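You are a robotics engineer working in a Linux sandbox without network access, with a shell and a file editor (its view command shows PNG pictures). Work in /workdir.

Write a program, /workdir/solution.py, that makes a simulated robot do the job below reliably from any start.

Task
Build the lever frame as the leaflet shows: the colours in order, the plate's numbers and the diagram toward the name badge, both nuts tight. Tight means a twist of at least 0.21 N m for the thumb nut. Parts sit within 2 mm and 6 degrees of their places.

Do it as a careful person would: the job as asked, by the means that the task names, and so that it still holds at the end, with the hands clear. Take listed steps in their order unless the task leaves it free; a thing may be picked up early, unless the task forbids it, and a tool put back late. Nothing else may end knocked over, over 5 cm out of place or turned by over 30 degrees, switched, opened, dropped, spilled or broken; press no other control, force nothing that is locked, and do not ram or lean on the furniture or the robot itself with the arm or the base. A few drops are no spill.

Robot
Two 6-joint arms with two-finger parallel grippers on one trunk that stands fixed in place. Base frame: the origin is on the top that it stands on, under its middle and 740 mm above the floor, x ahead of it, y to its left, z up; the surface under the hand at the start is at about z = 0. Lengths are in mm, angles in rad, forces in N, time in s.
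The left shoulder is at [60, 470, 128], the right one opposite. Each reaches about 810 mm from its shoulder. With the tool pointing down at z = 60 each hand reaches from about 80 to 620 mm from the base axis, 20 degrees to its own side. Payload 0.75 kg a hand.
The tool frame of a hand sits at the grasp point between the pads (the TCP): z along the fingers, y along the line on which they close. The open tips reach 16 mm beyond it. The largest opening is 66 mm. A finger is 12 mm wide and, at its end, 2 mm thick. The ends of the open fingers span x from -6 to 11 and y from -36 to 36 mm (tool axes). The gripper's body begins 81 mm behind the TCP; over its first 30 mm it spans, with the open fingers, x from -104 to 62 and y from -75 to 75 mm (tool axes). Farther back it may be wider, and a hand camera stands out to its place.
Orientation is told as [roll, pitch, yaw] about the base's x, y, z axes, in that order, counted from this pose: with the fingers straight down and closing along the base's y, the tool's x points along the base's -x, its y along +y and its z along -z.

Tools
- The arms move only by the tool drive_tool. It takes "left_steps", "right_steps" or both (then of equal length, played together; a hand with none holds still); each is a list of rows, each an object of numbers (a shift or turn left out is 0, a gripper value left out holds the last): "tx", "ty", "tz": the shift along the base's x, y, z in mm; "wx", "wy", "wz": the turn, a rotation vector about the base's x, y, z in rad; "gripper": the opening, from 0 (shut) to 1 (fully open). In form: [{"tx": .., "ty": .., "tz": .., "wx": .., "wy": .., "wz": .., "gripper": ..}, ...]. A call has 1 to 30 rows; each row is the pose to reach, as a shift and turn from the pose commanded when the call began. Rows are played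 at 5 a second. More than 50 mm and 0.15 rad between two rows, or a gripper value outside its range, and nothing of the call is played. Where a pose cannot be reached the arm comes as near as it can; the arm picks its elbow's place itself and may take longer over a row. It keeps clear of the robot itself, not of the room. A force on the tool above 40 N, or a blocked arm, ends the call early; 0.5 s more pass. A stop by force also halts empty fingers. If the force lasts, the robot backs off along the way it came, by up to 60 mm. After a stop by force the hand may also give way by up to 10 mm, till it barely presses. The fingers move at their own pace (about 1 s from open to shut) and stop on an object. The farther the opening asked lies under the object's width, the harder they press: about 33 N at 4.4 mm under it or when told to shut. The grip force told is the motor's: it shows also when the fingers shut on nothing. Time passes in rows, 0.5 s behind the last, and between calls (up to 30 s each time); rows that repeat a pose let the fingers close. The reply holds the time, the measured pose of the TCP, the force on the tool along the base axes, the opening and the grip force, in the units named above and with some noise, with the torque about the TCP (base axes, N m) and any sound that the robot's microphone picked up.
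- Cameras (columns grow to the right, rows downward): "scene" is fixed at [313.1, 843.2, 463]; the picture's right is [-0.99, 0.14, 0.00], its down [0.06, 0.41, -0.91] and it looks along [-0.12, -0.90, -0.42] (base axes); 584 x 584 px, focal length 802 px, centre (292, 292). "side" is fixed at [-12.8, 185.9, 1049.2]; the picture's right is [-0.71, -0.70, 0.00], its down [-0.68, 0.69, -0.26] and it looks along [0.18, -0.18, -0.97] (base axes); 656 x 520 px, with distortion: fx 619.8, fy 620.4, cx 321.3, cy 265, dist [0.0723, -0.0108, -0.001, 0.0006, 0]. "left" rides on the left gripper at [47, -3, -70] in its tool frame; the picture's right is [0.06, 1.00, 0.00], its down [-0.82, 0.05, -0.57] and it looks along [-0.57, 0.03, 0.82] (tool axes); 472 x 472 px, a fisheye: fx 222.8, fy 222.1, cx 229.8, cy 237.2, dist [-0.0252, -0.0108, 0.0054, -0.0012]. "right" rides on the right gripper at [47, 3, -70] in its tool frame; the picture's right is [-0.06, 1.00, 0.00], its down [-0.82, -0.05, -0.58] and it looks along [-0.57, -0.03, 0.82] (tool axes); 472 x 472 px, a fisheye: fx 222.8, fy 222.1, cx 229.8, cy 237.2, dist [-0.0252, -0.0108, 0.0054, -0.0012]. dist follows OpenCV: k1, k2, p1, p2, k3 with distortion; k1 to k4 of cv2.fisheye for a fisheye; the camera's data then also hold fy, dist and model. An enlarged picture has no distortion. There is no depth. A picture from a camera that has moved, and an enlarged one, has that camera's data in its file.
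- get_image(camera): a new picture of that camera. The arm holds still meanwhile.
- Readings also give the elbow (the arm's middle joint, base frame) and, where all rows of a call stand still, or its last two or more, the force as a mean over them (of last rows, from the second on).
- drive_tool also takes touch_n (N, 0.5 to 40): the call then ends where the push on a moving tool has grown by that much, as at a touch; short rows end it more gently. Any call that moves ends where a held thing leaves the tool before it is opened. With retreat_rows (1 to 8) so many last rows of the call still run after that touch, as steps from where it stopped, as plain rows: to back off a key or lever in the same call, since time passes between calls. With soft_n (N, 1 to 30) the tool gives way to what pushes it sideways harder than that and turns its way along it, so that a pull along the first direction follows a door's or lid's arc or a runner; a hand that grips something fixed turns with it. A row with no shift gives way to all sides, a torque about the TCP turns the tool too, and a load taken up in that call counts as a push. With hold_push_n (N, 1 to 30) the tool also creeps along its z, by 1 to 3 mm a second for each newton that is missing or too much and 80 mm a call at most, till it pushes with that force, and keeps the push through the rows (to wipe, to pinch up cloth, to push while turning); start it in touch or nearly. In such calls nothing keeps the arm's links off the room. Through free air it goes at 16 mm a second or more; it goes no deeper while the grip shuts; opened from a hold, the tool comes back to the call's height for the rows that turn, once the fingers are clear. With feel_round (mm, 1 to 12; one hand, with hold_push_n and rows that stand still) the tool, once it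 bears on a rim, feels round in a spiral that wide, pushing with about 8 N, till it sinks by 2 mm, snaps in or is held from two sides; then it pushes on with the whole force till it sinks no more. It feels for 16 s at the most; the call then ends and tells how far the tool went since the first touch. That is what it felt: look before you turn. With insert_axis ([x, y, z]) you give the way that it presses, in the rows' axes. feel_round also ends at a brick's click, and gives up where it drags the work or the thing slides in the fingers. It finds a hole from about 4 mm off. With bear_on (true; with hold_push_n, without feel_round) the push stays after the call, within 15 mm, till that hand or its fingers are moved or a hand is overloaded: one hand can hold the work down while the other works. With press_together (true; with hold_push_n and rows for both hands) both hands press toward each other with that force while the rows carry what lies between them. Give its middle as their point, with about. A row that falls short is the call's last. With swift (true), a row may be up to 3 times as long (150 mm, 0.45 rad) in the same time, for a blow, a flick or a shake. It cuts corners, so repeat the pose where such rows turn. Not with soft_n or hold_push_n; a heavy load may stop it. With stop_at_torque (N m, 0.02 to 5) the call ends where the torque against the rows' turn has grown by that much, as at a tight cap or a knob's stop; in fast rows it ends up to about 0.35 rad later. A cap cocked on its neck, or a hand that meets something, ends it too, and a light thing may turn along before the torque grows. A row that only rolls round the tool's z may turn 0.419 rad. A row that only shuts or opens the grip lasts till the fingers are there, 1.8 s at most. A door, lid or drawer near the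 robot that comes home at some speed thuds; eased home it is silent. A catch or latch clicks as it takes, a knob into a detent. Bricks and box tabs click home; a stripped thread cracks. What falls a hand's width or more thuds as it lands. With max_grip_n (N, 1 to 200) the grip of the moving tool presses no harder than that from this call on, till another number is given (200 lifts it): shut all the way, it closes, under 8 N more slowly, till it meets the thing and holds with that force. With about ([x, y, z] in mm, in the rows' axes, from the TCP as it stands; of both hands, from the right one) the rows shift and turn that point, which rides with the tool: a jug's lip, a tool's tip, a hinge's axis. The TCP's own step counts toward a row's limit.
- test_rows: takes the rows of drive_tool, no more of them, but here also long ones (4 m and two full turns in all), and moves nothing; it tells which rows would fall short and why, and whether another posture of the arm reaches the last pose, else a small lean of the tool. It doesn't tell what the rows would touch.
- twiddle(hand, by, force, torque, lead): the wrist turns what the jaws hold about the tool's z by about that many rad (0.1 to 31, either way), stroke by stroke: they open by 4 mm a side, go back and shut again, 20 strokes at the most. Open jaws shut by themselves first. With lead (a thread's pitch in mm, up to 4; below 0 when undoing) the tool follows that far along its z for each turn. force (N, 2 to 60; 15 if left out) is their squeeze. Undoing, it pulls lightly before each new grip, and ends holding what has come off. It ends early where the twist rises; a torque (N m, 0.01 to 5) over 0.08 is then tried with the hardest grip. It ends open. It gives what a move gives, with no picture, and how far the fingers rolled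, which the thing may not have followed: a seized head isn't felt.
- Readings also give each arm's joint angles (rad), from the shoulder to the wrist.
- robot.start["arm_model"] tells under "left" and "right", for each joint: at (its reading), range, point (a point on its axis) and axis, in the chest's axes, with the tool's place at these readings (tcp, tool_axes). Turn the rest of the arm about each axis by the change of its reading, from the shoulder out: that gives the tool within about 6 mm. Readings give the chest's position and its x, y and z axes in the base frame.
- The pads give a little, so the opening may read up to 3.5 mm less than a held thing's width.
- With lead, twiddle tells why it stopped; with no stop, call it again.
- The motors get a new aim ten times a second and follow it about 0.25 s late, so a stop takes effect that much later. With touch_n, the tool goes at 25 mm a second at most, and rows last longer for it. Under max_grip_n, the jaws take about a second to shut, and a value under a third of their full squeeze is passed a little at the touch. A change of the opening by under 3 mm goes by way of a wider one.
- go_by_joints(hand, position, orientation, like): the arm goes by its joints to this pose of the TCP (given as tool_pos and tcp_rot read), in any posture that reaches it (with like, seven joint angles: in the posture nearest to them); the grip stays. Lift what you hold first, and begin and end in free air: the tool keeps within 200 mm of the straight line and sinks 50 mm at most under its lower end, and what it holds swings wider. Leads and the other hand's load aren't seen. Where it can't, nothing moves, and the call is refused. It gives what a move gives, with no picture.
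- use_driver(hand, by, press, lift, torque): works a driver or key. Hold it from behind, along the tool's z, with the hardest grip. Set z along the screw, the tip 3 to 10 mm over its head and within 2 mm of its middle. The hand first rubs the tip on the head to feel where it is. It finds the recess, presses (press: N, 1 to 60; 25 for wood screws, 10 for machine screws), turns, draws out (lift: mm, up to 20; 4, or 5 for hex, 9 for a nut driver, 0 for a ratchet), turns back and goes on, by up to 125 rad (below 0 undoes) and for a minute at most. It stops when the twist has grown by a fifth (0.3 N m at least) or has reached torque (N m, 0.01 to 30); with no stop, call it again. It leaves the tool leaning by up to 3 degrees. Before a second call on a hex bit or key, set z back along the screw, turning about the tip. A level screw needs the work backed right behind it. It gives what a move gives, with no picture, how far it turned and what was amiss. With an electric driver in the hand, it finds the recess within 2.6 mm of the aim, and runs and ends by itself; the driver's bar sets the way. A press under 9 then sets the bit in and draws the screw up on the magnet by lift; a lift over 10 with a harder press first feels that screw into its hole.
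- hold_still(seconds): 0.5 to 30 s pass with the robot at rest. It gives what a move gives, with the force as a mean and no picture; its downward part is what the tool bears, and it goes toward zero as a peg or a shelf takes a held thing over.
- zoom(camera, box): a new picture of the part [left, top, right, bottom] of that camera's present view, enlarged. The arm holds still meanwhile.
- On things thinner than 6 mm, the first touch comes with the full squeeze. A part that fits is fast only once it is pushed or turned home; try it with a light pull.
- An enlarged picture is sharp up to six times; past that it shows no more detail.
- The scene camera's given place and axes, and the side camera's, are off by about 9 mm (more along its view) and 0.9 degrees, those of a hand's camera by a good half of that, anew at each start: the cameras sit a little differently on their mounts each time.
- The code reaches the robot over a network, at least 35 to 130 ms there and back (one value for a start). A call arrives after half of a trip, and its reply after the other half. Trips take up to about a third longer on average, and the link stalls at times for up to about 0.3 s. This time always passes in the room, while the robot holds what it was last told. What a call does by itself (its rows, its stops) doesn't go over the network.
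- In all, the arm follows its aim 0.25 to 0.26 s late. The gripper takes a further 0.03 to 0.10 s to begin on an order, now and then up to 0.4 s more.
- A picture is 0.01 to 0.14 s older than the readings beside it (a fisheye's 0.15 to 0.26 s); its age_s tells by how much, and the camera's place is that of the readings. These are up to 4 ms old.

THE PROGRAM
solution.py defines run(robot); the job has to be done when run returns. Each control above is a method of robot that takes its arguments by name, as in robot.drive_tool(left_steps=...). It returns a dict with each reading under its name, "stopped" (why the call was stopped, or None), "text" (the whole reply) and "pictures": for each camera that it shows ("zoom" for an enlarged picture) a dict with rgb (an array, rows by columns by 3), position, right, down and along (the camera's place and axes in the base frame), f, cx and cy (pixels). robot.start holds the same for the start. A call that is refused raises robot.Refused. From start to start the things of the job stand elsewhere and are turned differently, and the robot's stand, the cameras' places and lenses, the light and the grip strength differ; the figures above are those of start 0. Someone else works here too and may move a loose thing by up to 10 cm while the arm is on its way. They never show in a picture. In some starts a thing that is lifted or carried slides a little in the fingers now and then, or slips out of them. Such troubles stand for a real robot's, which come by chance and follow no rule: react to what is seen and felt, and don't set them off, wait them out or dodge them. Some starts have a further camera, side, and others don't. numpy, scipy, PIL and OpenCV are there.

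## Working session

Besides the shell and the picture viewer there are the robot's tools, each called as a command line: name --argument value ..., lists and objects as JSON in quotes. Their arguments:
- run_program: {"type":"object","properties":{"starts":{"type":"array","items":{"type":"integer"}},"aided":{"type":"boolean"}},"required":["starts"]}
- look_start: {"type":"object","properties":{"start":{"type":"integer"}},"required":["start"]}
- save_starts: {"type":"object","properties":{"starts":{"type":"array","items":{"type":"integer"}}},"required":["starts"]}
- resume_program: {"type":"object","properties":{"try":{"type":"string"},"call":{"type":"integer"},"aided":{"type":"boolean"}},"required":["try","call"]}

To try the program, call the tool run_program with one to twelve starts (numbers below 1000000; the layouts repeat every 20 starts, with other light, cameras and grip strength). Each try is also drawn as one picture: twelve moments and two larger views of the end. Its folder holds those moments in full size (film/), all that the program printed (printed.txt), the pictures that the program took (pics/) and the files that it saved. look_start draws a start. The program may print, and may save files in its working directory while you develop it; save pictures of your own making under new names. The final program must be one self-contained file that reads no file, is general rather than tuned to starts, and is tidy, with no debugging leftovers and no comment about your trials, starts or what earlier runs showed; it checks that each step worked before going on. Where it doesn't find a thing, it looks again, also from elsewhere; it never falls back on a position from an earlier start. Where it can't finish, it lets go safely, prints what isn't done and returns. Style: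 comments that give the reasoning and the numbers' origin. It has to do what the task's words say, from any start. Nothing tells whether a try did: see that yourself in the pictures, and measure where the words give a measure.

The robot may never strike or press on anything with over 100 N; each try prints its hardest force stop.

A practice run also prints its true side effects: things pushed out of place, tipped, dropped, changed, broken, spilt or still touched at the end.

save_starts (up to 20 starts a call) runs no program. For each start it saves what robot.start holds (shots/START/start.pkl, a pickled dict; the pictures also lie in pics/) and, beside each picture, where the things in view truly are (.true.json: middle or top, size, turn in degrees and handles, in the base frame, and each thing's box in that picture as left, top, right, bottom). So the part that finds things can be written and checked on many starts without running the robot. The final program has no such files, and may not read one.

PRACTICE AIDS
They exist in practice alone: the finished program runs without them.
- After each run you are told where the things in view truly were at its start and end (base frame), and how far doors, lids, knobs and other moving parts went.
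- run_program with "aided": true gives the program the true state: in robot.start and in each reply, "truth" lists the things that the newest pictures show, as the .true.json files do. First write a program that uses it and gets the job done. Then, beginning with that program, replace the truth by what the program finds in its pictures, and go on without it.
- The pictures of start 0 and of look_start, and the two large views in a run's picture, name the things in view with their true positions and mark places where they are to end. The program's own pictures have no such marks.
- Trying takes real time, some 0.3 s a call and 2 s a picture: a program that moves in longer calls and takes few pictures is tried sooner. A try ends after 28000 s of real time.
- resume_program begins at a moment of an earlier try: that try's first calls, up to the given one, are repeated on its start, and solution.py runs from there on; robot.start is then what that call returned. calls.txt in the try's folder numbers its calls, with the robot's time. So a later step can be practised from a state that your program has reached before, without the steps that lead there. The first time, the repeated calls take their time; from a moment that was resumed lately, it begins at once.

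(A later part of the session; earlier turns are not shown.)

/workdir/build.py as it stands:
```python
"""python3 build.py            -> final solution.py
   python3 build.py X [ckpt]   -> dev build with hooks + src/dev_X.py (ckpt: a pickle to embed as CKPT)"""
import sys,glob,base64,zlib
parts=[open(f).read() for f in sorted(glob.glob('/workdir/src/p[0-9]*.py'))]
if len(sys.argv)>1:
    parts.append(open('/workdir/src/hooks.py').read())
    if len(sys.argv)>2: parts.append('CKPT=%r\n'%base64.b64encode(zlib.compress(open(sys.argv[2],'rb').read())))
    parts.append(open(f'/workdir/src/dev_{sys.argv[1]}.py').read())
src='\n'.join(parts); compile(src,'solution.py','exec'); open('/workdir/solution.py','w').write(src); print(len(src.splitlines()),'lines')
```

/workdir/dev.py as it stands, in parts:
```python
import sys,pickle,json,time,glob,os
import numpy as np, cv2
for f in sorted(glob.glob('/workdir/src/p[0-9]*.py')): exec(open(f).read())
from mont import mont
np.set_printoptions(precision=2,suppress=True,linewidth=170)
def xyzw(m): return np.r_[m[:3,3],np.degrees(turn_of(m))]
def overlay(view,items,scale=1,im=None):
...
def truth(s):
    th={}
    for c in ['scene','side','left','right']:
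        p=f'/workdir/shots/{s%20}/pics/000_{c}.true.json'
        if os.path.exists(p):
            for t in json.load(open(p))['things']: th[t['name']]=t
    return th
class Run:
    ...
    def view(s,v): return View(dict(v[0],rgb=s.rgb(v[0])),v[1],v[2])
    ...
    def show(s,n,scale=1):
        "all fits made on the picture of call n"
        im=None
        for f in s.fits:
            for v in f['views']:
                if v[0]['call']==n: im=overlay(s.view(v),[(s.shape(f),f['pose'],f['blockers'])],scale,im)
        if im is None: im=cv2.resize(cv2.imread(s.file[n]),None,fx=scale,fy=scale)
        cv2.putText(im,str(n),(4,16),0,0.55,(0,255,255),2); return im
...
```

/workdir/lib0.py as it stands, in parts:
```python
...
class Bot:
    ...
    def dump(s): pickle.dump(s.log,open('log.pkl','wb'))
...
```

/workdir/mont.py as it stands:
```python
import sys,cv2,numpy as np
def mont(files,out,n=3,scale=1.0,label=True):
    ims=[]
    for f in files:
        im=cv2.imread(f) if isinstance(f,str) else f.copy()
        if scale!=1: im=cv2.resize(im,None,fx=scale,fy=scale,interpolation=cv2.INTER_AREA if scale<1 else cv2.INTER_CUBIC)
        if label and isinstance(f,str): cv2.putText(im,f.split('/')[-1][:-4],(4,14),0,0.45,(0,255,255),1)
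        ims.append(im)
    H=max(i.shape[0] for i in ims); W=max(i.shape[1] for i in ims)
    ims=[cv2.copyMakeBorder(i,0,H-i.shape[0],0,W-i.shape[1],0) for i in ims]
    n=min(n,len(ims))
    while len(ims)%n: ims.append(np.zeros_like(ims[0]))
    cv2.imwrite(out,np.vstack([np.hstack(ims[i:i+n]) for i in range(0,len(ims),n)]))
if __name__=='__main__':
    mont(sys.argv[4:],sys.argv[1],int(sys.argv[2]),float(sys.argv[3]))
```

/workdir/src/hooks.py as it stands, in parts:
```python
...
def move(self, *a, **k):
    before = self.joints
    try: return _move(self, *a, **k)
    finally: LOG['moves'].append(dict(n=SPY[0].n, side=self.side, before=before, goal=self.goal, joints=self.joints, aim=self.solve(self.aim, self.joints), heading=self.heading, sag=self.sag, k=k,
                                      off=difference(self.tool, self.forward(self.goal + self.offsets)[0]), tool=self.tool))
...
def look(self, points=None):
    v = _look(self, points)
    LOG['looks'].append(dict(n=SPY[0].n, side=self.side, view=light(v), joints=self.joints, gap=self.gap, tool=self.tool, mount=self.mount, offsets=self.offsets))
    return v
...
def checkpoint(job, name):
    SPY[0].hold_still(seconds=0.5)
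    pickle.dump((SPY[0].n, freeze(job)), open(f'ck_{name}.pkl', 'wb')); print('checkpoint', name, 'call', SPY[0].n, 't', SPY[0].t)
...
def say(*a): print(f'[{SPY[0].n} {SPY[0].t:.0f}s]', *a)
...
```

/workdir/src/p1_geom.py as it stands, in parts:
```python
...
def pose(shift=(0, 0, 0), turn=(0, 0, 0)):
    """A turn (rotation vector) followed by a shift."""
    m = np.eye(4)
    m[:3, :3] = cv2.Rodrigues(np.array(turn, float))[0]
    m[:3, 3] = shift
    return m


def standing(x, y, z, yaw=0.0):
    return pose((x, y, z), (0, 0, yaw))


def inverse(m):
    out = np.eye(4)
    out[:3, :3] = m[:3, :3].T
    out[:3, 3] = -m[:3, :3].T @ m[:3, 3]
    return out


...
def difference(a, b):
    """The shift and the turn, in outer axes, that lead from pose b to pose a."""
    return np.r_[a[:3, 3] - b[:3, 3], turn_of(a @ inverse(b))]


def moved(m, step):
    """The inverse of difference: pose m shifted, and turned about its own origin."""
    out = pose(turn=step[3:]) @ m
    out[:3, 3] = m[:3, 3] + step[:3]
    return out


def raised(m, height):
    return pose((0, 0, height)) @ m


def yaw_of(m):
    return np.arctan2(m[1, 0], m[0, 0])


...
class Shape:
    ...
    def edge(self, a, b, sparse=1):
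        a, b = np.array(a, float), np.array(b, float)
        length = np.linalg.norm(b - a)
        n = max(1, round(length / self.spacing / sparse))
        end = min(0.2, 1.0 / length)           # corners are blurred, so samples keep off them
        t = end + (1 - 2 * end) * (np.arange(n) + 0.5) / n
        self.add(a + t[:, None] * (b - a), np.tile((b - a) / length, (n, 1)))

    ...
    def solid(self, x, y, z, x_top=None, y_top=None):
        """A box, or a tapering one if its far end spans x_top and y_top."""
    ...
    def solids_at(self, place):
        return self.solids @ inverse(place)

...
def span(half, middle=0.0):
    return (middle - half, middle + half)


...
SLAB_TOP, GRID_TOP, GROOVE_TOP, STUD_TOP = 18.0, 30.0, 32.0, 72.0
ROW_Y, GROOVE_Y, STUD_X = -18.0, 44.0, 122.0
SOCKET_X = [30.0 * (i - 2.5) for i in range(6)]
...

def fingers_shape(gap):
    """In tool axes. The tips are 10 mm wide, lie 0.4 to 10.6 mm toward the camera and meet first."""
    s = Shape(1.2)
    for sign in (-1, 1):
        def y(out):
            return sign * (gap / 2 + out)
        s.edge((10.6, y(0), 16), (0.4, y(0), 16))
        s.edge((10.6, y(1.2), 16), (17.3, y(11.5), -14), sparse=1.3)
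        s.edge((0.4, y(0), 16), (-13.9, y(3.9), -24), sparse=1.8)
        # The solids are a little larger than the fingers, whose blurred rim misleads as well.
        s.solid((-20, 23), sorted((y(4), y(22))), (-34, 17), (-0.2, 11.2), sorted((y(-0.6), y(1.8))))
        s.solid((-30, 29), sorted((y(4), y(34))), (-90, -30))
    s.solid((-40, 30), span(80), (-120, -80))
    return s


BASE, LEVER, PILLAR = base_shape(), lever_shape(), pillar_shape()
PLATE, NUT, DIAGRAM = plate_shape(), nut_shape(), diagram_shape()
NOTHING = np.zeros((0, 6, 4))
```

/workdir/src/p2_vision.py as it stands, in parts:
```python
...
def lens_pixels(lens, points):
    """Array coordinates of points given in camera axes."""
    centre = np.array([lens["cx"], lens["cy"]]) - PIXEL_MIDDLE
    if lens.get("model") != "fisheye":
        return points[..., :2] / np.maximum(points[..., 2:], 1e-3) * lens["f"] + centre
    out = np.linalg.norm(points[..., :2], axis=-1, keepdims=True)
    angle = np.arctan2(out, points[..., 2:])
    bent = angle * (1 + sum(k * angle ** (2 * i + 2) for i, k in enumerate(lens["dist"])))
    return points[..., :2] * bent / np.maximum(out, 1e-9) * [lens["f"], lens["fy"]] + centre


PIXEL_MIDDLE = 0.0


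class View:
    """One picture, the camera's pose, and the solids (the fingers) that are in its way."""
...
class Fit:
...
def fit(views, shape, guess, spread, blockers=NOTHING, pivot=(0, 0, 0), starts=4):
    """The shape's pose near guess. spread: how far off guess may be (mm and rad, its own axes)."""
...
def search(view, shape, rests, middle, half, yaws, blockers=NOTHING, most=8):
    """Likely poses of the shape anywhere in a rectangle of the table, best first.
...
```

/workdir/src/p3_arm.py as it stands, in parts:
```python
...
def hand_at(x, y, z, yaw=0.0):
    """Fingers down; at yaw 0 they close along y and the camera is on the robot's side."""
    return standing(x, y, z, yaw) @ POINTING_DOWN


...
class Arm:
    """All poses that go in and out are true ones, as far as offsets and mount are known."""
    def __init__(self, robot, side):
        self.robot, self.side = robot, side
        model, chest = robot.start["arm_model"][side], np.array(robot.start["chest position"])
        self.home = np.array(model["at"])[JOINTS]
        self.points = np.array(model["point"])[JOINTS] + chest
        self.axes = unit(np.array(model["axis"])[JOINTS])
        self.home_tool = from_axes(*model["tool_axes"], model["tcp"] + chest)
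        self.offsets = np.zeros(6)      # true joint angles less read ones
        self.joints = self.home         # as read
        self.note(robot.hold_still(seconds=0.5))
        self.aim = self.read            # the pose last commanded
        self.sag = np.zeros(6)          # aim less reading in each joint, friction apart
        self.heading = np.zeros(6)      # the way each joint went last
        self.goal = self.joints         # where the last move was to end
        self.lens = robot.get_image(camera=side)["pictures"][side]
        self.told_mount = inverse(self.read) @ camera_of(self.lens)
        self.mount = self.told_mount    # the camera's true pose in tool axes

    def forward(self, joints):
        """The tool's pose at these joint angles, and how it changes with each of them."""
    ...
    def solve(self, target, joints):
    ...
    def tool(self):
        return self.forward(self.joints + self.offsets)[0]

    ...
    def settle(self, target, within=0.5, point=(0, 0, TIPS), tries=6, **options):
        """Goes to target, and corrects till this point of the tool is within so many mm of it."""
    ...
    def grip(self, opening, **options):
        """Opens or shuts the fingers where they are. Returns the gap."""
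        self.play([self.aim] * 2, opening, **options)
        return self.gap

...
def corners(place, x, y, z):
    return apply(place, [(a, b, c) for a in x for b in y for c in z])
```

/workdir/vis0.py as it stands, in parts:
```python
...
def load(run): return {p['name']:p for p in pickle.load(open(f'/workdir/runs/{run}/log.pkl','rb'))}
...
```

View /workdir/v/b.png

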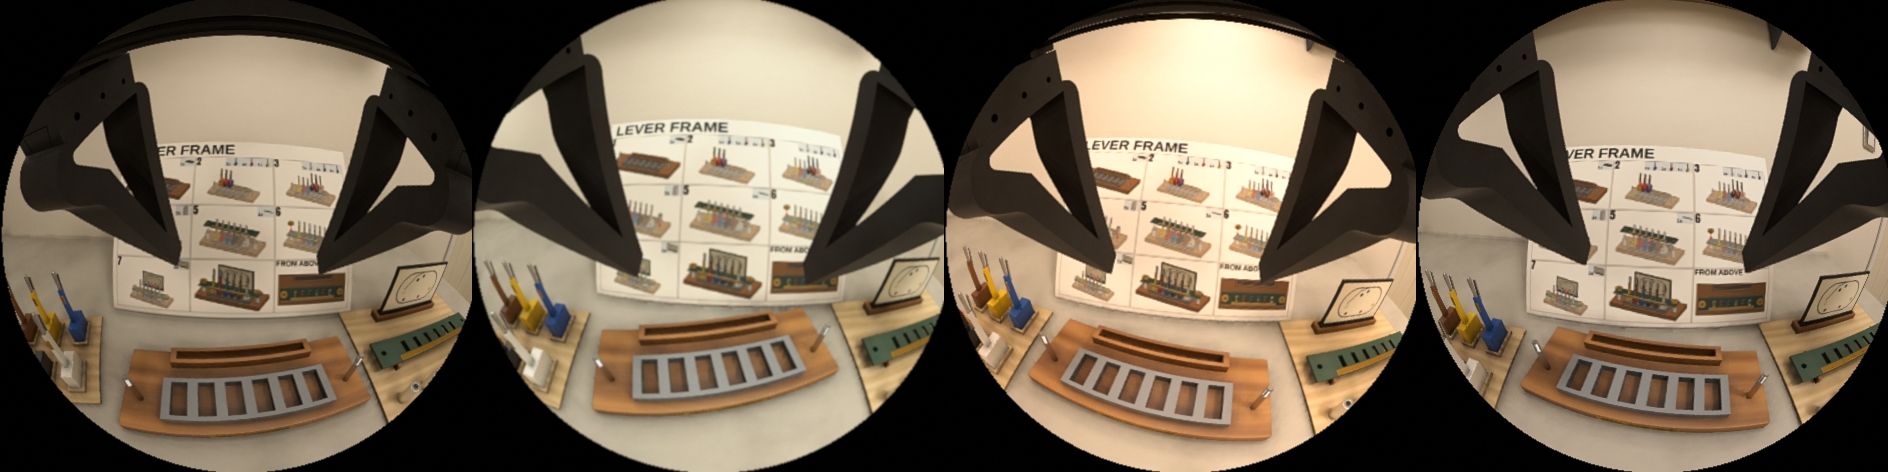

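```bash
cd /workdir && python3 - <<'E'
s=open('src/p1_geom.py').read()
old=s[s.index('def fingers_shape'):s.index('BASE, LEVER, PILLAR =')]
new='''def fingers_shape(gap):
    """In tool axes. The tips are 10 mm wide, lie 3.7 mm toward the camera and meet first."""
    s = Shape(1.2)
    for sign in (-1, 1):
        def y(out):
            return sign * (gap / 2 + out)
        s.edge((8.8, y(0), 16), (-1.4, y(0), 16))
        s.edge((8.8, y(1.2), 16), (15.5, y(11.5), -14), sparse=1.3)
        s.edge((-1.4, y(0), 16), (-15.7, y(3.9), -24), sparse=1.8)
        # The solids are a little larger than the fingers, whose blurred rim misleads as well.
        s.solid((-22, 21), sorted((y(4), y(22))), (-34, 17), (-2, 9.4), sorted((y(-0.6), y(1.8))))
        s.solid((-32, 27), sorted((y(4), y(34))), (-90, -30))
    s.solid((-42, 28), span(80), (-120, -80))
    return s


'''
s=s.replace(old,new); open('src/p1_geom.py','w').write(s)
s=open('src/p2_vision.py').read()
s=s.replace(' - PIXEL_MIDDLE','').replace('PIXEL_MIDDLE = 0.0\n\n\n','')
s=s.replace('"""Array coordinates of points given in camera axes."""','"""Column and row of points given in camera axes."""')
open('src/p2_vision.py','w').write(s)
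s=open('src/p3_arm.py').read()
s=s.replace("""        self.aim = self.read            # the pose last commanded
        self.sag = np.zeros(6)          # aim less reading in each joint, friction apart
""","""        # The pose last commanded: the hand starts out told to point straight down, and sags from it.
        self.aim = hand_at(*self.read[:3, 3])
        if np.linalg.norm(difference(self.aim, self.read)) > 0.05:
            self.aim = self.read
        self.sag = self.solve(self.aim, self.joints) - self.joints      # friction apart
""")
s+='''

def calibrate(arms, fingers, sightings):
    """Finds each arm's joint offsets and camera mount, and the base's pose, from what they saw.

    fingers: for each arm, its fingers' fit in camera axes. sightings: (arm, its joints, the base's
    fit in camera axes). Returns the base's pose and the worst sighting's misfit, in sigmas."""
    # What to expect of the offsets (rad) and of the mount (mm, rad), from the robot's description.
    spread = np.tile([0.03, 0.01, 0.01, 0.05, 0.05, 0.05, 5, 5, 7, 0.007, 0.007, 0.007], len(arms))
    arm, joints, seen = sightings[0]
    first = arm.forward(joints + arm.offsets)[0] @ arm.mount @ seen.pose

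    def take(x):
        for arm, own in zip(arms, (x[3:] * spread).reshape(-1, 12)):
            arm.offsets, arm.mount = own[:6], moved(arm.told_mount, own[6:])
        return standing(first[0, 3] + x[0], first[1, 3] + x[1], 0, yaw_of(first) + x[2] / 100)

    def misfit(seen, expected):
        # Beyond the picture's own error, the arm bends and the model errs by 0.3 mm and 0.1 degree.
        doubt = np.linalg.inv(seen.information + 1e-3 * np.eye(6)) + np.diag([0.3] * 3 + [0.0017] * 3) ** 2
        error = difference(inverse(seen.pose) @ expected, np.eye(4))
        return np.linalg.solve(np.linalg.cholesky(doubt), error)

    def misfits(x):
        base = take(x)
        of_base = [misfit(seen, inverse(arm.forward(joints + arm.offsets)[0] @ arm.mount) @ base)
                   for arm, joints, seen in sightings]
        of_fingers = [misfit(seen, inverse(arm.mount)) for arm, seen in zip(arms, fingers)]
        return np.concatenate(of_base + of_fingers + [x[3:]])

    best = least_squares(misfits, np.zeros(3 + len(spread)), x_scale="jac", ftol=1e-4)
    return take(best.x), np.linalg.norm(best.fun[:6 * len(sightings)].reshape(-1, 6), axis=1).max()
'''
open('src/p3_arm.py','w').write(s)
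s=open('src/p1_geom.py').read()
s=s.replace("import numpy as np\n","import numpy as np\nfrom scipy.optimize import least_squares\n",1)
open('src/p1_geom.py','w').write(s)
E
cat > t5.py <<'E'
from dev import *
D=pickle.load(open('obs0.pkl','rb')); ims=[]
for s,(ad,B,obs,fing) in D.items():
    arms={}; r=Run(f'008_start{s}'); fs=[]
    for k,d in ad.items():
        a=object.__new__(Arm); a.__dict__.update(d); arms[k]=a
        l=[l for l in r.looks if l['side']==k][0]; F=fingers_shape(66); F.solids=NOTHING
        f=fit([View(r.view(l['view']).lens,a.told_mount)],F,np.eye(4),[5,4,7,.008,.008,.008]); f.pose=inverse(a.told_mount)@f.pose; fs.append(f)
    S=[(arms[o[0]],o[1],Fit(o[2],o[4],0,o[3])) for o in obs[::2]]
    t=time.time(); base,worst=calibrate(list(arms.values()),fs,[S[i] for i in (0,1,2,3,6,7,8,9)]); print(s,xyzw(base)-xyzw(B),worst,round(time.time()-t,2))
    T=truth(s)
    for k,a in arms.items():
        l=[l for l in r.looks if l['side']==k][0]; tool=a.forward(l['joints']+a.offsets)[0]
        v=View(r.view(l['view']).lens,tool@a.mount,fingers_shape(66).solids_at(tool)); t=time.time(); items=[]
        if k=='left':
            c=search(v,LEVER,[standing(0,0,6)],np.array([265,325]),(125,125),np.radians(np.arange(-130,-49,10)),most=16)
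            F=[fit([v],LEVER,p,[2,2,2,.005,.005,.08],starts=2) for p in c]
            for f in F:
                n,t_=min(T.items(),key=lambda kv:np.linalg.norm(np.array(kv[1]['centre'][:2])-f.pose[:2,3]))
                print('   ',n[:6],f.pose[:3,3]-[*t_['centre'][:2],6],round(np.degrees(yaw_of(f.pose))-t_['yaw'],1),round(f.support,2),int(f.count)) if s==0 or (f.support>.55 and s==3) else 0
                if f.support>.55: items.append((LEVER,f.pose,NOTHING))
        else:
            for sh,z,yaws,n,sp in ((PILLAR,6,[0],4,[2,2,2,.005,.005,.001]),(NUT,6,[0],4,[2,2,2,.005,.005,.001]),(PLATE,18,np.arange(-120,-59,4),3,[3,3,3,.01,.01,.03]),(DIAGRAM,6,np.arange(-120,-59,4),3,[3,3,3,.01,.01,.03])):
                c=search(v,sh,[standing(0,0,z)],np.array([290,-285]),(150,175),np.radians(yaws),most=n); F=[fit([v],sh,p,sp,starts=2) for p in c]
                if s in(0,3): print('   ',' | '.join(f'{np.round(f.pose[:3,3],1)} {f.support:.2f} {f.count:.0f}' for f in F))
                items+=[(sh,f.pose,NOTHING) for f in F if f.support>.6]
        print(k,round(time.time()-t,1)); ims.append(overlay(v,items,2)[40:560,170:800])
mont(ims[:2]+ims[4:6]+ims[2:3]+ims[6:7],'v/a.png',3)
E
python3 t5.py
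```

```text
0 [1.22 1.47 0.   0.   0.   0.16] 1.9887069911809856 1.39
    black  [0.43 1.11 5.36] -0.8 0.9 46
    red si [1.56 0.03 4.08] -0.9 0.9 61
    yellow [ 2.87  1.21 -0.24] -1.0 0.91 55
    brown  [2.58 0.92 0.49] -1.6 0.84 64
    blue s [ 2.42  0.1  -1.32] 0.7 0.85 65
    white  [ 1.95  0.78 -0.83] -1.1 0.85 58
    black  [  8.42 -16.79  -0.5 ] 0.1 0.7 42
    red si [ 1.56 -0.03  4.23] -1.2 0.9 61
    brown  [54.29 16.58 -1.03] -66.8 0.44 28
    yellow [27.31 11.47 -0.1 ] 0.9 0.5 40
    brown  [59.99 22.04 -1.5 ] -66.5 0.33 18
    white  [-0.42  4.5   1.32] 10.3 0.56 34
    yellow [-6.76 -2.24 -1.14] 0.0 0.73 54
    blue s [ 0.95 -9.63  1.6 ] -30.6 0.53 33
    black  [ -8.67 -22.69  -2.24] -3.2 0.6 31
    blue s [17.07 -8.73  0.93] -17.7 0.47 38
left 1.0
    [ 202.6 -170.4    5.5] 0.85 64 | [ 202.6 -220.     4.5] 0.86 65 | [ 199.4 -320.8    4.6] 0.51 36 | [ 368.2 -196.2    6.2] 0.37 28
    [ 204.9 -389.9    5.4] 0.82 67 | [ 204.4 -324.9    5.4] 0.81 78 | [ 206.6 -215.3    4.7] 0.55 46 | [ 201.2 -165.9    4.9] 0.56 42
    [ 282.4 -285.    17.4] 0.86 235 | [ 282.1 -315.    17.8] 0.67 183 | [ 282.6 -255.    17.3] 0.66 179
    [ 365.8 -282.1    5.1] 0.65 73 | [ 365.2 -259.1    6.4] 0.66 61 | [ 241.  -304.6    3.5] 0.57 58
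right 2.7
1 [-2.91 -2.4   0.    0.    0.   -0.29] 1.6331423619660146 1.38
left 1.0
right 3.2
3 [8.49 0.15 0.   0.   0.   0.31] 1.809281537220077 1.38
    white  [ 8.43 -0.54  0.7 ] -0.0 0.86 54
    red si [8.26 0.18 0.6 ] -0.0 0.85 63
    brown  [ 9.91  0.69 -1.58] -0.6 0.78 54
    black  [ 8.81 -0.89  1.86] -1.6 0.87 57
    yellow [ 9.11 -1.3   1.06] -1.6 0.86 65
    blue s [ 9.65 -0.42 -0.04] 0.2 0.87 67
    red si [ 8.24 -0.18  1.54] -0.4 0.86 64
    blue s [22.81 -0.77 -0.55] 0.4 0.71 56
    white  [ 8.12 -0.5   1.52] -0.0 0.85 53
    black  [ 7.83 -2.59  2.92] -9.1 0.68 44
    yellow [ 9.12 -1.4   0.99] -2.5 0.86 65
    red si [8.33 0.37 0.11] 0.3 0.85 63
    white  [-10.69   0.04  -1.06] -0.7 0.59 31
    black  [ 7.7  -1.22  4.7 ] -1.4 0.84 55
left 1.0
    [ 210.3 -175.5    6. ] 0.85 64 | [ 210.8 -225.4    4.7] 0.86 64 | [ 206.9 -330.4    5.5] 0.52 37 | [ 209.2 -392.1    5.9] 0.47 36
    [ 214.2 -395.5    6. ] 0.82 66 | [ 213.7 -331.4    3.3] 0.77 74 | [ 212.3 -170.1    5.3] 0.63 48 | [ 219.  -219.3    6.1] 0.54 45
    [ 290.9 -290.3   18.8] 0.86 238 | [ 290.8 -320.4   19. ] 0.67 184 | [ 290.9 -260.3   18.9] 0.66 180
    [ 193.3 -277.1    4.9] 0.61 63 | [ 373.8 -317.4    7.9] 0.61 61 | [ 373.1 -261.2    8.9] 0.62 61
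right 3.3
5 [ 2.31  0.57  0.    0.    0.   -0.09] 2.3213460205164305 1.49
left 1.0
right 3.1
```

View /workdir/v/a.png

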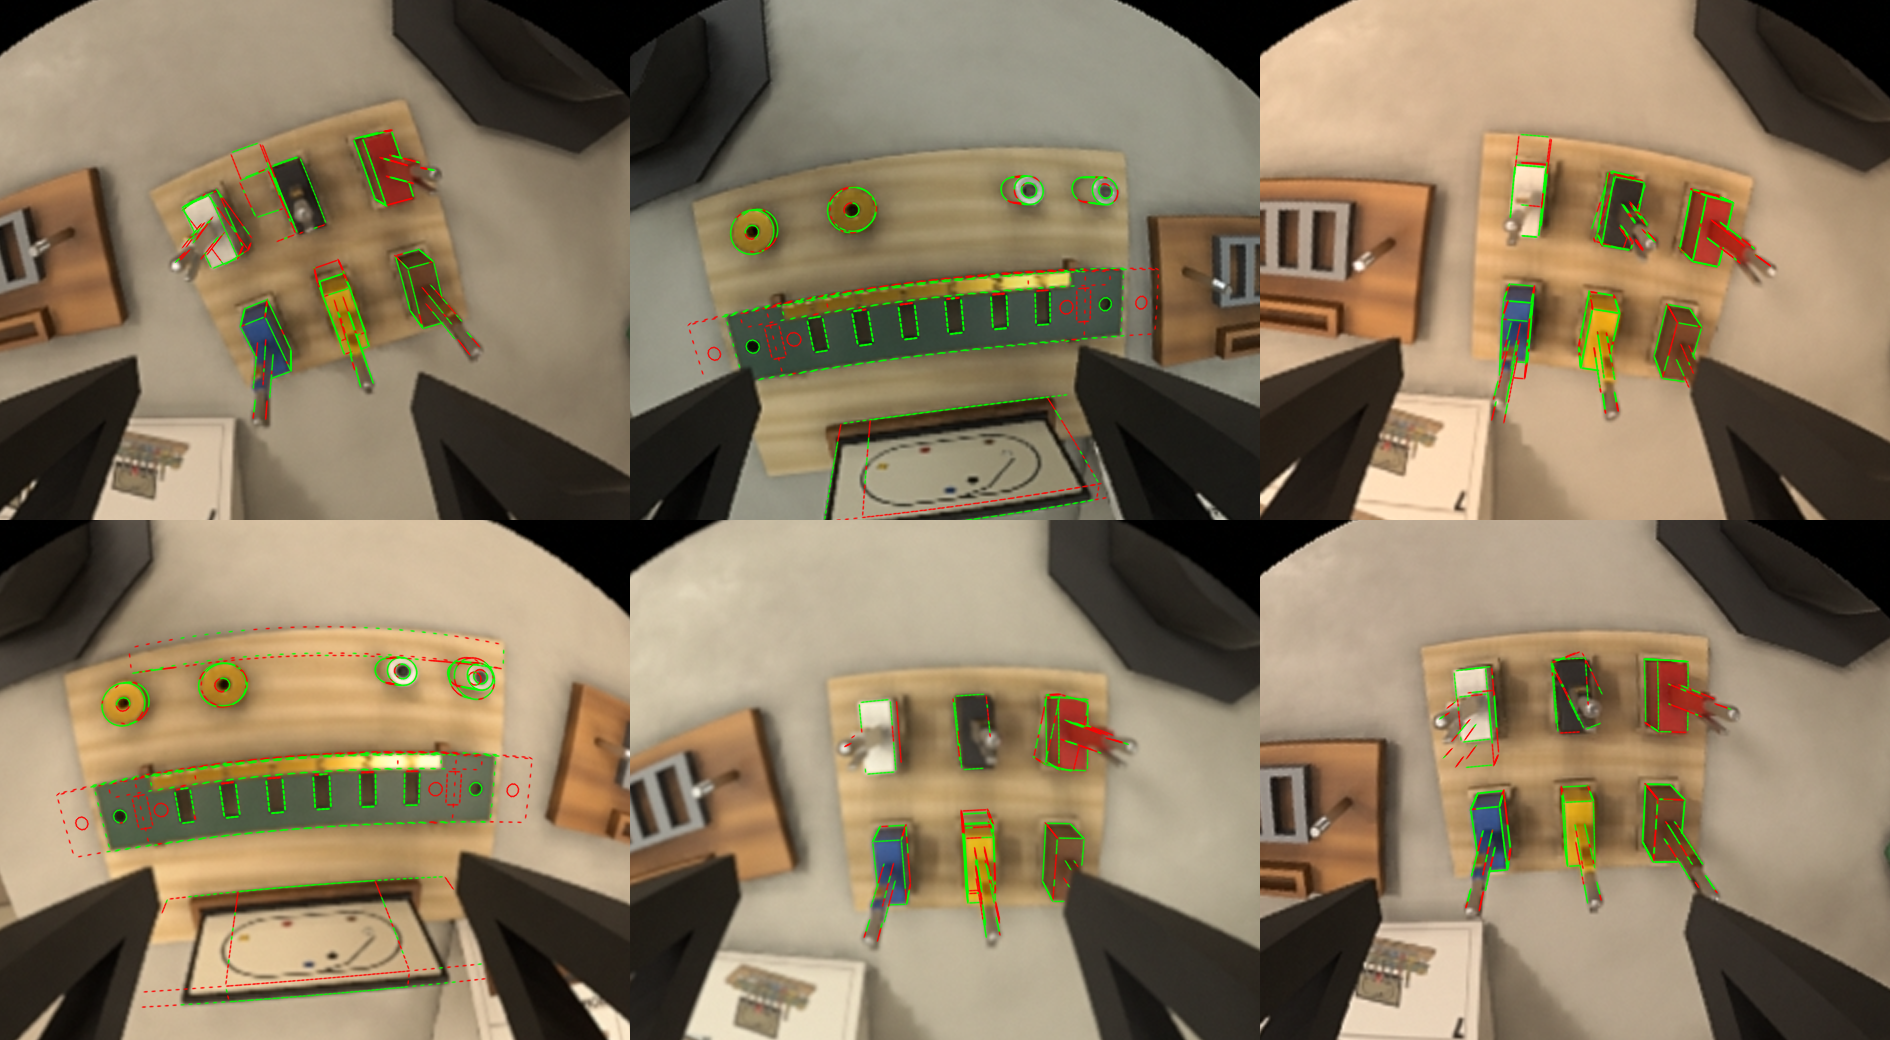

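```bash
cd /workdir && cat > src/p4_job.py <<'E'

# ----------------------------------------------------------------------------------------------
# The job
# ----------------------------------------------------------------------------------------------

ORDER = ["yellow", "red", "blue", "black", "brown", "white"]      # the leaflet's levers 1 to 6
PAD_X = 3.7                     # the middle of the fingertips, in tool axes
QUARTER = np.pi / 2


class Part:
    def __init__(self, name, shape, place):
        self.name, self.shape, self.pose = name, shape, place


class Job:
    def __init__(self, robot):
        self.robot = robot
        self.left, self.right = Arm(robot, "left"), Arm(robot, "right")
        self.base = None
        self.parts = []

    def blockers(self, *but):
        solids = [part.shape.solids_at(part.pose) for part in self.parts if part not in but]
        return np.concatenate([NOTHING] + solids)

    def park(self, arm):
        arm.move(hand_at(290, 310 if arm is self.left else -300, 225))

    def survey(self):
        arms, fingers, sightings = (self.left, self.right), [], []
        for arm in arms:
            self.park(arm)
            shape = fingers_shape(arm.gap)
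            shape.solids = NOTHING
            seen = fit([View(arm.look().lens, arm.told_mount)], shape, np.eye(4), [5, 4, 7] + [0.008] * 3)
            seen.pose = inverse(arm.told_mount) @ seen.pose
            arm.mount = inverse(seen.pose)
            fingers.append(seen)
        for arm, sign in zip(arms, (1, -1)):
            for x, y, z, yaw in ((300, 130, 210, 0), (270, 70, 150, -90), (290, 0, 150, 0), (220, 40, 180, 45)):
                arm.move(hand_at(x, 20 + sign * y, z, sign * np.radians(yaw)), rest=2)
                view = arm.look()
                guesses = search(view, BASE, [standing(0, 0, -12), standing(0, 0, 12)], np.array([280, 45]),
                                 (75, 75), np.radians(np.arange(-120, -59, 5)), most=4)
                seen = max((fit([view], BASE, guess, [6, 6, 12, 0.06, 0.06, 0.03], starts=2)
                            for guess in guesses), key=lambda f: f.count)
                seen.pose = inverse(view.camera) @ seen.pose
                sightings.append((arm, arm.joints, seen))
            self.park(arm)
        place, worst = calibrate(arms, fingers, sightings)
        self.base = Part("base", BASE, place)
        self.parts.append(self.base)
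        return worst
E
cat > src/dev_lever.py <<'E'
def experiment(robot):
    job = Job(robot); say('survey', job.survey(), xyzw(job.base.pose)); a = job.left
    v = a.look()
    c = search(v, LEVER, [standing(0, 0, 6)], np.array([265, 325]), (125, 125), np.radians(np.arange(-130, -49, 10)), most=16)
    F = sorted([fit([v], LEVER, p, [2, 2, 1, .005, .005, .08], starts=2) for p in c], key=lambda f: -f.support); L = []
    for f in F:
        if f.support > .6 and all(np.linalg.norm((f.pose - g.pose)[:2, 3]) > 35 for g in L): L.append(Part('l', LEVER, f.pose))
    job.parts += L; say(len(L), 'levers')
    mid = np.mean([l.pose[:3, 3] for l in L], 0)
    lever = min(L, key=lambda l: np.linalg.norm(l.pose[:3, 3] - mid - [43, 0, 0]))
    grasp = hand_at(0, 3.3, 97, QUARTER)
    for dy, dz, yaw in ((-40, 60, 0.7), (-40, 60, -0.7), (0, 55, 0)):
        a.move(lever.pose @ pose(turn=(0, 0, yaw)) @ pose((0, dy, dz)) @ grasp, rest=2, grip=66 if dy else 30)
        v = a.look(corners(lever.pose, span(25), span(30), (0, 121)))
        f = fit([v], LEVER, lever.pose, [2, 2, 1, .005, .005, .03], job.blockers(lever)); say('lever', xyzw(f.pose), f.support)
    lever.pose = standing(*f.pose[:2, 3], 6, yaw_of(f.pose))
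    a.settle(lever.pose @ grasp, 1.0, pace=20); a.look(corners(lever.pose, span(25), span(30), (0, 100)))
    say('gap', a.grip(0), a.reply['left_grasp_force'])
    held = inverse(a.tool) @ lever.pose
    a.move(raised(a.tool, 15), pace=8); a.move(raised(a.tool, 118))
    seat = lambda: job.base.pose @ pose((SOCKET_X[0], ROW_Y, SLAB_TOP))
    at = lambda dx, dy, dz: seat() @ pose((dx, dy, 12 + dz)) @ inverse(held)
    def measure():
        nonlocal held
        v = a.look(corners(seat(), (-30, 60), (-45, 60), (0, 40)))
        lever.pose = a.tool @ held
        f = fit([v], LEVER, lever.pose, [.7, 1.5, 1.5, .04, .01, .015], pivot=(0, 0, 84)); lever.pose = f.pose; held = inverse(a.tool) @ f.pose
        b = fit([v], BASE, job.base.pose, [1.5, 1.5, 1, .003, .003, .006], job.blockers(job.base), pivot=(SOCKET_X[0], ROW_Y, GRID_TOP)); job.base.pose = b.pose
        return xyzw(inverse(seat()) @ lever.pose), round(f.support, 2), round(b.support, 2)
    a.move(at(0, 0, 115), at(0, 0, 15)); a.move(at(0, 0, 8)); say('hover', *measure(), xyzw(inverse(grasp) @ inverse(held)))
    checkpoint(job, 'hover'); pickle.dump(held, open('held.pkl', 'wb'))
    for dx, dy in ((0, 0), (.7, 0), (-1.2, 0), (0, 1), (0, -1.6), (2, 0)):
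        a.settle(at(dx, dy, 3), 0.3, point=held[:3, 3]); say((dx, dy), 'above', *measure())
        a.move(at(dx, dy, -7), touching=True, pace=2); say('     down ', *measure(), a.reply['left_ft_force'])
        if dx == dy == 0:
            a.move(at(dx, dy, -17), touching=True, pace=3); say('     home ', *measure(), a.reply['left_ft_force'])
        a.move(at(dx, dy, 8), touching=True, pace=5)
    a.settle(at(0, 0, 3), 0.3, point=held[:3, 3]); a.move(at(0, 0, -15), touching=True, pace=2); say('end', *measure())
    a.grip(14); a.move(raised(a.tool, 70)); a.look()
E
python3 build.py lever
```

```text
878 lines
```

run_program --starts '[1,5]' --aided true

```text
start 1: the program ran to its end; ended at 143 s after 116 calls; force stops 0; side effects: none; picture: runs/009_start1/film.png
truly, at the start (base frame, mm): lever frame base middle [297.0, 56.0, 36.0], turned -77.0 degrees; yellow signal lever middle [307.0, 337.0, 67.0], turned -83.0 degrees; red signal lever middle [215.0, 383.0, 67.0], turned -83.0 degrees; blue signal lever middle [314.0, 281.0, 67.0], turned -83.0 degrees; black signal lever middle [222.0, 327.0, 67.0], turned -83.0 degrees; brown signal lever middle [300.0, 393.0, 67.0], turned -83.0 degrees; white signal lever middle [228.0, 271.0, 67.0], turned -83.0 degrees; slotted plate middle [285.0, -285.0, 21.0], turned -90.0 degrees; spacer pillar middle [205.0, -170.0, 23.0], turned -90.0 degrees; spacer pillar middle [205.0, -220.0, 23.0], turned -90.0 degrees; track diagram middle [375.0, -285.0, 60.0], turned -90.0 degrees; thumb nut middle [208.0, -325.0, 13.0], turned 90.0 degrees; thumb nut middle [208.0, -390.0, 13.0], turned 90.0 degrees; fittings board middle [290.0, -285.0, 10.0], turned -90.0 degrees; lever frame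 leaflet middle [500.0, 50.0, 133.0], turned -90.0 degrees; lever board middle [264.0, 332.0, 7.0], turned -83.0 degrees
truly, at the end (base frame, mm): lever frame base middle [297.0, 56.0, 36.0], turned -77.0 degrees; yellow signal lever middle [277.0, 129.0, 82.0], turned -77.0 degrees; red signal lever middle [215.0, 383.0, 67.0], turned -83.0 degrees; blue signal lever middle [314.0, 281.0, 67.0], turned -83.0 degrees; black signal lever middle [222.0, 327.0, 67.0], turned -83.0 degrees; brown signal lever middle [300.0, 393.0, 67.0], turned -83.0 degrees; white signal lever middle [228.0, 271.0, 67.0], turned -83.0 degrees; slotted plate middle [285.0, -285.0, 21.0], turned -90.0 degrees; spacer pillar middle [205.0, -170.0, 23.0], turned -90.0 degrees; spacer pillar middle [205.0, -220.0, 23.0], turned -90.0 degrees; track diagram middle [375.0, -285.0, 60.0], turned -90.0 degrees; thumb nut middle [208.0, -325.0, 13.0], turned 90.0 degrees; thumb nut middle [208.0, -390.0, 13.0], turned 90.0 degrees; fittings board middle [290.0, -285.0, 10.0], turned -90.0 degrees; lever frame leaflet middle [500.0, 50.0, 133.0], turned -90.0 degrees; lever board middle [264.0, 332.0, 7.0], turned -83.0 degrees
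[26 48s] survey 1.6718321521639425 [293.07  53.86   0.     0.     0.   -77.17]
[27 48s] 6 levers
[29 53s] lever [302.23 335.08   6.38   0.15  -0.74 -82.9 ] 0.8043112730421026
[31 57s] lever [302.71 335.1    6.74   0.92   0.4  -83.19] 0.8164916937716024
[33 60s] lever [302.93 335.2    6.18   0.17   0.22 -83.3 ] 0.8577751320429938
[37 64s] gap 4.9 33.1
[42 70s] hover [ 0.11  0.17 21.01  0.46 -0.37  0.06] 0.94 0.85 [-0.98  0.17  2.81  0.04  1.02 -0.22]
checkpoint hover call 43 t 71.5
[50 77s] (0, 0) above [-3.38  0.41 14.63  0.14  0.66  0.06] 0.93 0.85
[52 79s]      down  [ 3.22  2.54 13.92  0.53 -0.62  0.31] 0.88 0.86 [-2.6, 1.9, 16.7]
[54 81s]      home  [ 4.13  8.14  6.69  4.33 -0.99  0.27] 0.84 0.82 [-2.1, 3.7, 19.4]
[62 90s] (0.7, 0) above [ 5.34 -4.31 17.26 -3.11 -2.18  0.27] 0.88 0.86
[64 92s]      down  [ 4.12 -0.5   6.36  0.14 -0.43  0.05] 0.89 0.79 [1.0, -0.8, 10.4]
[72 99s] (-1.2, 0) above [-0.31  1.28 14.97  0.27 -0.63 -0.12] 0.91 0.84
[74 101s]      down  [-0.66  0.79  3.66  0.38 -0.19 -0.09] 0.89 0.83 [0.4, -0.3, 0.7]
[82 109s] (0, 1) above [-1.8  -0.23 15.87 -1.01  0.16 -0.19] 0.84 0.85
[84 111s]      down  [ 0.03  0.26  3.3  -0.22 -0.01  0.32] 0.88 0.83 [-1.0, 1.4, 0.8]
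[92 118s] (0, -1.6) above [-2.9  -2.72 14.    0.6   0.34  0.09] 0.9 0.82
[94 120s]      down  [ 2.14 -1.03  5.98  0.41 -0.18 -0.3 ] 0.88 0.76 [0.0, -0.2, 3.8]
[102 128s] (2, 0) above [ 1.19 -0.44 17.3   0.1  -0.21  0.05] 0.9 0.84
[104 130s]      down  [ 3.42 -0.09  6.34  0.06  0.53  0.26] 0.88 0.82 [-1.5, 1.5, 9.8]
[113 140s] end [ 1.15 -2.7  10.97 -5.1  -0.79  0.95] 0.87 0.91
calls 116 time 142.8 real 205

start 5: the program ran to its end; ended at 157 s after 120 calls; force stops 0; side effects: none; picture: runs/009_start5/film.png
truly, at the start (base frame, mm): lever frame base middle [293.0, 49.0, 36.0], turned -97.0 degrees; yellow signal lever middle [307.0, 328.0, 67.0], turned -84.0 degrees; red signal lever middle [216.0, 375.0, 67.0], turned -84.0 degrees; blue signal lever middle [313.0, 272.0, 67.0], turned -84.0 degrees; black signal lever middle [221.0, 320.0, 67.0], turned -84.0 degrees; brown signal lever middle [302.0, 384.0, 67.0], turned -84.0 degrees; white signal lever middle [227.0, 264.0, 67.0], turned -84.0 degrees; slotted plate middle [287.0, -285.0, 21.0], turned -89.0 degrees; spacer pillar middle [205.0, -172.0, 23.0], turned -89.0 degrees; spacer pillar middle [206.0, -222.0, 23.0], turned -89.0 degrees; track diagram middle [377.0, -284.0, 60.0], turned -89.0 degrees; thumb nut middle [211.0, -327.0, 13.0], turned 91.0 degrees; thumb nut middle [212.0, -392.0, 13.0], turned 91.0 degrees; lever frame leaflet middle [496.0, 54.0, 133.0], turned -89.0 degrees; fittings board middle [292.0, -285.0, 10.0], turned -89.0 degrees; lever board middle [264.0, 324.0, 7.0], turned -84.0 degrees
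truly, at the end (base frame, mm): lever frame base middle [293.0, 49.0, 36.0], turned -97.0 degrees; yellow signal lever middle [275.0, 187.0, 26.0], turned 83.0 degrees; red signal lever middle [216.0, 375.0, 67.0], turned -84.0 degrees; blue signal lever middle [313.0, 272.0, 67.0], turned -84.0 degrees; black signal lever middle [221.0, 320.0, 67.0], turned -84.0 degrees; brown signal lever middle [302.0, 384.0, 67.0], turned -84.0 degrees; white signal lever middle [227.0, 264.0, 67.0], turned -84.0 degrees; slotted plate middle [287.0, -285.0, 21.0], turned -89.0 degrees; spacer pillar middle [205.0, -172.0, 23.0], turned -89.0 degrees; spacer pillar middle [206.0, -222.0, 23.0], turned -89.0 degrees; track diagram middle [377.0, -284.0, 60.0], turned -89.0 degrees; thumb nut middle [211.0, -327.0, 13.0], turned 91.0 degrees; thumb nut middle [212.0, -392.0, 13.0], turned 91.0 degrees; fittings board middle [292.0, -285.0, 10.0], turned -89.0 degrees; lever frame leaflet middle [496.0, 54.0, 133.0], turned -89.0 degrees; lever board middle [264.0, 324.0, 7.0], turned -84.0 degrees
[26 50s] survey 1.8324327928328148 [294.76  49.5    0.     0.     0.   -97.09]
[27 50s] 6 levers
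[29 55s] lever [310.36 328.61   7.36   0.21  -0.64 -84.19] 0.8212273109322299
[31 59s] lever [310.8  328.7    7.49   0.74  -0.09 -84.67] 0.8558342869577096
[33 62s] lever [310.19 328.66   7.83  -0.6    0.08 -84.7 ] 0.8881130534430416
[41 70s] gap 5.3 28.3
[46 77s] hover [-0.49  1.75 22.83  1.08 -0.13  0.49] 0.9 0.95 [-2.13 -0.12  0.06  0.03  0.12  0.21]
checkpoint hover call 47 t 78.3
[54 85s] (0, 0) above [-1.45 -2.44 14.8  -0.46 -0.03  0.27] 0.91 0.94
[56 87s]      down  [ 2.81  2.46 14.12  0.79  0.57 -0.08] 0.9 0.96 [-0.5, 0.7, 15.4]
[58 89s]      home  [ 3.34  3.   14.06  0.82 -0.16  0.19] 0.87 0.95 [-1.2, 2.8, 14.8]
[66 98s] (0.7, 0) above [ 6.96  0.97 14.13 -0.14 -3.78 -0.21] 0.87 0.93
[68 100s]      down  [ 5.21  0.58 14.04  0.13 -1.44  0.75] 0.89 0.94 [-1.0, 1.6, 10.8]
[76 108s] (-1.2, 0) above [-0.97  1.49 15.46  0.33  0.67 -0.46] 0.89 0.95
[78 111s]      down  [ 0.08  0.54  6.76  1.44 -0.4   0.38] 0.88 0.94 [2.3, -3.6, -0.3]
[86 119s] (0, 1) above [ 3.5   3.07 16.66  0.97 -1.03 -0.32] 0.9 0.95
[88 121s]      down  [ 2.28  3.13 13.4   0.79 -0.35 -0.23] 0.9 0.92 [-3.2, 1.7, 13.8]
[96 130s] (0, -1.6) above [-1.36 -4.46 13.62 -0.13 -0.22 -0.28] 0.91 0.94
[98 132s]      down  [ 0.32 -2.25 11.57 -4.62 -0.98  0.52] 0.83 0.92 [1.6, 0.1, 9.5]
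[106 140s] (2, 0) above [ 3.86 -0.89 15.61 -0.79 -0.19 -0.11] 0.85 0.94
[108 143s]      down  [ 4.81 -0.87 13.53 -1.06  0.25 -0.04] 0.88 0.96 [-2.4, 1.0, 16.2]
[117 154s] end [ 3.38  3.02 13.52 -1.31 -0.35 -0.72] 0.86 0.97
calls 120 time 156.8 real 220
```

```bash
cd /workdir && cat > t6.py <<'E'
from dev import *
r=Run('009_start1')
mont([r.show(n) for n in (29,31,33,42,52,54,64,74,84,94,104,113)],'v/a.png',4)
for m in r.moves:
    if 43<m['n']<84: print(m['n'],m['off'][:3],'want',(m['goal']-m['before'])*1e3,'did',(m['joints']-m['before'])*1e3,'lag',np.round((m['aim']-m['joints'])*1e3,1))
E
python3 t6.py
```

```text
44 [ 0.13 -1.2   1.47] want [-3.88 12.9   3.07  5.94 -7.33 -6.68] did [-2.8  12.1  -0.93  6.32 -7.19 -6.18] lag [ -4.    7.2   7.    0.  -16.8   1.5]
45 [-0.07 -0.82 -0.6 ] want [-1.08  0.81  4.   -0.37 -0.15 -0.5 ] did [-0.27  3.93  1.72  0.42 -0.29 -0.21] lag [ -4.8   4.1   9.3  -0.8 -16.7   1.2]
46 [0.1  1.15 1.28] want [-0.81 -3.12  2.28 -0.8   0.14 -0.29] did [-3.38 -8.76  5.69  1.03  0.04 -5.78] lag [ -2.3 -16.3   5.9  -2.6 -16.6   6.7]
47 [ 0.4   1.3  -1.25] want [ 2.56  5.64 -3.41 -1.82  0.1   5.49] did [ 2.99  7.29 -1.41 -7.96  1.75 16.56] lag [  2.3   8.   -6.1  -2.5 -18.3   3.7]
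48 [-1.37 -0.26  0.33] want [ -0.42  -1.65  -2.     6.14  -1.65 -11.07] did [ -0.1   -4.84   1.37  12.29  -3.98 -19.88] lag [  2.  -14.8  -9.5  -2.6 -15.9   4.5]
49 [-0.24  1.97 -0.81] want [-0.33  3.19 -3.37 -6.15  2.33  8.81] did [  0.11   6.15  -4.64 -11.32  13.19  10.53] lag [  1.5   8.3  -8.2  -3.5 -14.8  10.8]
51 [ 2.5  -3.68  8.79] want [ -0.79   9.69  20.02   6.29 -39.88  -4.33] did [  0.48  -2.24   6.16   2.24 -41.64   1.12] lag [  0.3  20.2  15.7   0.6 -25.    5.3]
53 [ 2.78 -3.71 13.79] want [ -0.68  19.75  38.71   6.19 -45.1   -8.7 ] did [  0.24   0.81  17.25   1.56 -34.96   0.09] lag [  0.6  27.2  23.3   1.2 -36.9   2. ]
55 [ 1.65 -0.99  3.97] want [-32.33   5.53 -51.81  68.45  89.39 -52.06] did [-35.86  -1.25 -55.87  71.5   86.46 -55.15] lag [  0.1 -11.   -4.1  -0.5 -11.8   5.8]
56 [ 2.7  -2.39 -0.65] want [  4.06  13.28  12.26  -2.72 -11.75   2.37] did [  3.07  18.17   7.44  -5.49 -22.3    2.75] lag [  2.5   3.4   6.6  -0.7 -16.2   2.4]
57 [-1.21  0.76  1.42] want [ 0.99 -4.9   4.82  2.77 10.54 -0.38] did [ 3.11 -5.81  1.16  1.24 21.98  3.05] lag [  0.4 -21.7  10.3   6.8 -15.7  -1.1]
58 [-0.63 -1.43  0.31] want [ -2.12   0.91   3.66   1.54 -11.44  -3.43] did [ -0.45  -0.5    4.73   4.96 -17.35  -4.03] lag [ -6.3   5.7   9.2   3.4 -21.8  -0.4]
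59 [ 0.09  2.09 -0.43] want [-1.67  1.42 -1.07 -3.42  5.91  0.61] did [-6.39  1.76  0.18  0.05 13.15 -6.35] lag [ -1.5   5.3  -2.   -6.  -17.    6.5]
60 [ 0.86 -0.89 -0.56] want [ 4.72 -0.35 -1.25 -3.47 -7.24  6.96] did [  6.4    0.29  -0.48  -8.13 -14.64  16.54] lag [  1.8   4.7  -2.8  -1.4 -21.6   4.9]
61 [-0.89  0.06  2.51] want [-1.68 -0.64 -0.77  4.67  7.4  -9.58] did [ -0.9   -6.03  -1.8    6.66  11.42 -12.45] lag [ -4.  -15.9  -1.8   2.6 -13.6  -0.2]
63 [ 0.12 -3.13  1.31] want [ 32.41  18.61  13.08 -65.68 -15.34  45.78] did [ 34.6   20.59   5.63 -62.47 -18.41  47.79] lag [ -1.2   8.1  15.7  -6.6 -22.6   5.8]
65 [-0.53  0.3  -1.78] want [ -3.58 -14.88 -26.2   -0.3   48.97  -3.33] did [ -3.93 -11.96 -24.04   1.98  48.67   0.61] lag [ -3.7 -18.8  -3.9   0.4 -13.3   3.9]
66 [ 1.03 -0.78  0.06] want [ -1.15  -4.3   17.05  -2.22 -17.5   -5.82] did [ -3.24  -3.8   16.11  -0.34 -22.1  -11.81] lag [ -1.9 -16.4   9.2  -5.2 -21.    5.8]
67 [-1.04  1.64 -0.85] want [ 2.09 -0.5   0.94 -1.87  4.6   5.99] did [ 4.59  0.57  2.5  -6.83 12.04 15.61] lag [  0.6 -17.5   7.6  -0.3 -16.5   4.2]
68 [ 0.54 -1.47  0.15] want [-2.51 -1.08 -1.56  4.95 -7.43 -9.62] did [ -3.13  -1.41  -1.67   7.78 -14.95 -18.42] lag [ -3.8 -17.2  -2.3   2.9 -20.9   5. ]
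69 [0.4  0.14 0.44] want [ 0.62  0.33  0.11 -2.83  7.52  8.8 ] did [ 0.24 -0.65 -0.06 -4.18  7.3  19.41] lag [  1.6 -16.2  -2.1  -1.8  -8.7   2.3]
70 [-0.71  0.47 -1.66] want [  0.38   0.99   0.17   1.35   0.22 -10.62] did [ -1.     6.08  -1.01   6.08   5.79 -16.66] lag [  3.    4.7  -0.9  -0.5 -14.3   0.4]
71 [ 0.51 -0.02  1.17] want [ 1.38 -5.09  1.18 -4.73 -5.57  6.04] did [  2.63 -10.27   4.22  -9.53 -11.35   7.27] lag [  1.7 -16.1   6.   -1.7 -20.5   7.2]
73 [ 0.29 -0.69 -1.23] want [  1.35  16.57  11.61   1.29 -16.34   2.86] did [  1.47  17.23  14.93   1.6  -24.93   1.19] lag [  1.6   9.3   2.7  -2.  -11.9   8.8]
75 [-1.51 -0.62 -1.06] want [ -2.25 -12.63 -38.73   5.29  56.54  -1.09] did [  0.58  -8.92 -40.14   7.76  59.77   2.47] lag [ -6.1 -19.8  -2.6   1.8 -11.7   3.6]
76 [-0.18 -1.49 -3.57] want [ -4.35   5.22   6.13  -2.43 -16.86  -5.38] did [ -2.6   13.47   6.88  -1.28 -23.91  -3.7 ] lag [ -5.    1.7   5.3  -2.8 -13.5  -2.5]
77 [-0.78  1.78  1.81] want [-1.75 -8.25 -0.75 -1.14  7.05 -1.67] did [ -2.54 -12.97  -0.29  -0.83  16.06  -2.66] lag [ -4.3 -19.6  -5.2  -3.2 -10.5  -1.5]
78 [ 0.48 -0.38  1.27] want [ 0.79  4.72 -0.46 -0.31 -9.01  0.99] did [ -0.21   0.47   1.01   0.67 -13.97  -5.32] lag [  1.7  10.6  -6.6  -4.1 -17.5   4.8]
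79 [-0.15  0.79 -0.87] want [ 0.99  4.24 -1.46 -0.98  4.96  6.3 ] did [ 0.43  6.95 -2.14 -1.27  9.7   9.87] lag [  2.3   7.9  -6.   -3.8 -10.3   9.2]
80 [ 0.6  -1.75  1.07] want [ 0.56 -2.71  0.67  0.29 -4.75 -3.56] did [ 2.3  -1.79 -4.43 -1.32 -6.68  1.54] lag [  0.6 -19.   -0.9  -2.2 -20.3   4.1]
81 [-1.07  0.89  1.33] want [-1.74 -0.92  5.11  1.61  1.93 -5.11] did [-1.23 -3.08  3.66  2.87 10.51 -9.05] lag [ -4.9 -16.9  10.6   2.5 -16.9   0.1]
83 [ 0.14 -0.38 -1.9 ] want [  9.88   9.06  24.56 -16.13 -41.86  17.14] did [  9.2   10.37  29.32 -14.33 -50.84  21.03] lag [  0.7   7.8   5.8  -5.3 -19.9   4.2]
```

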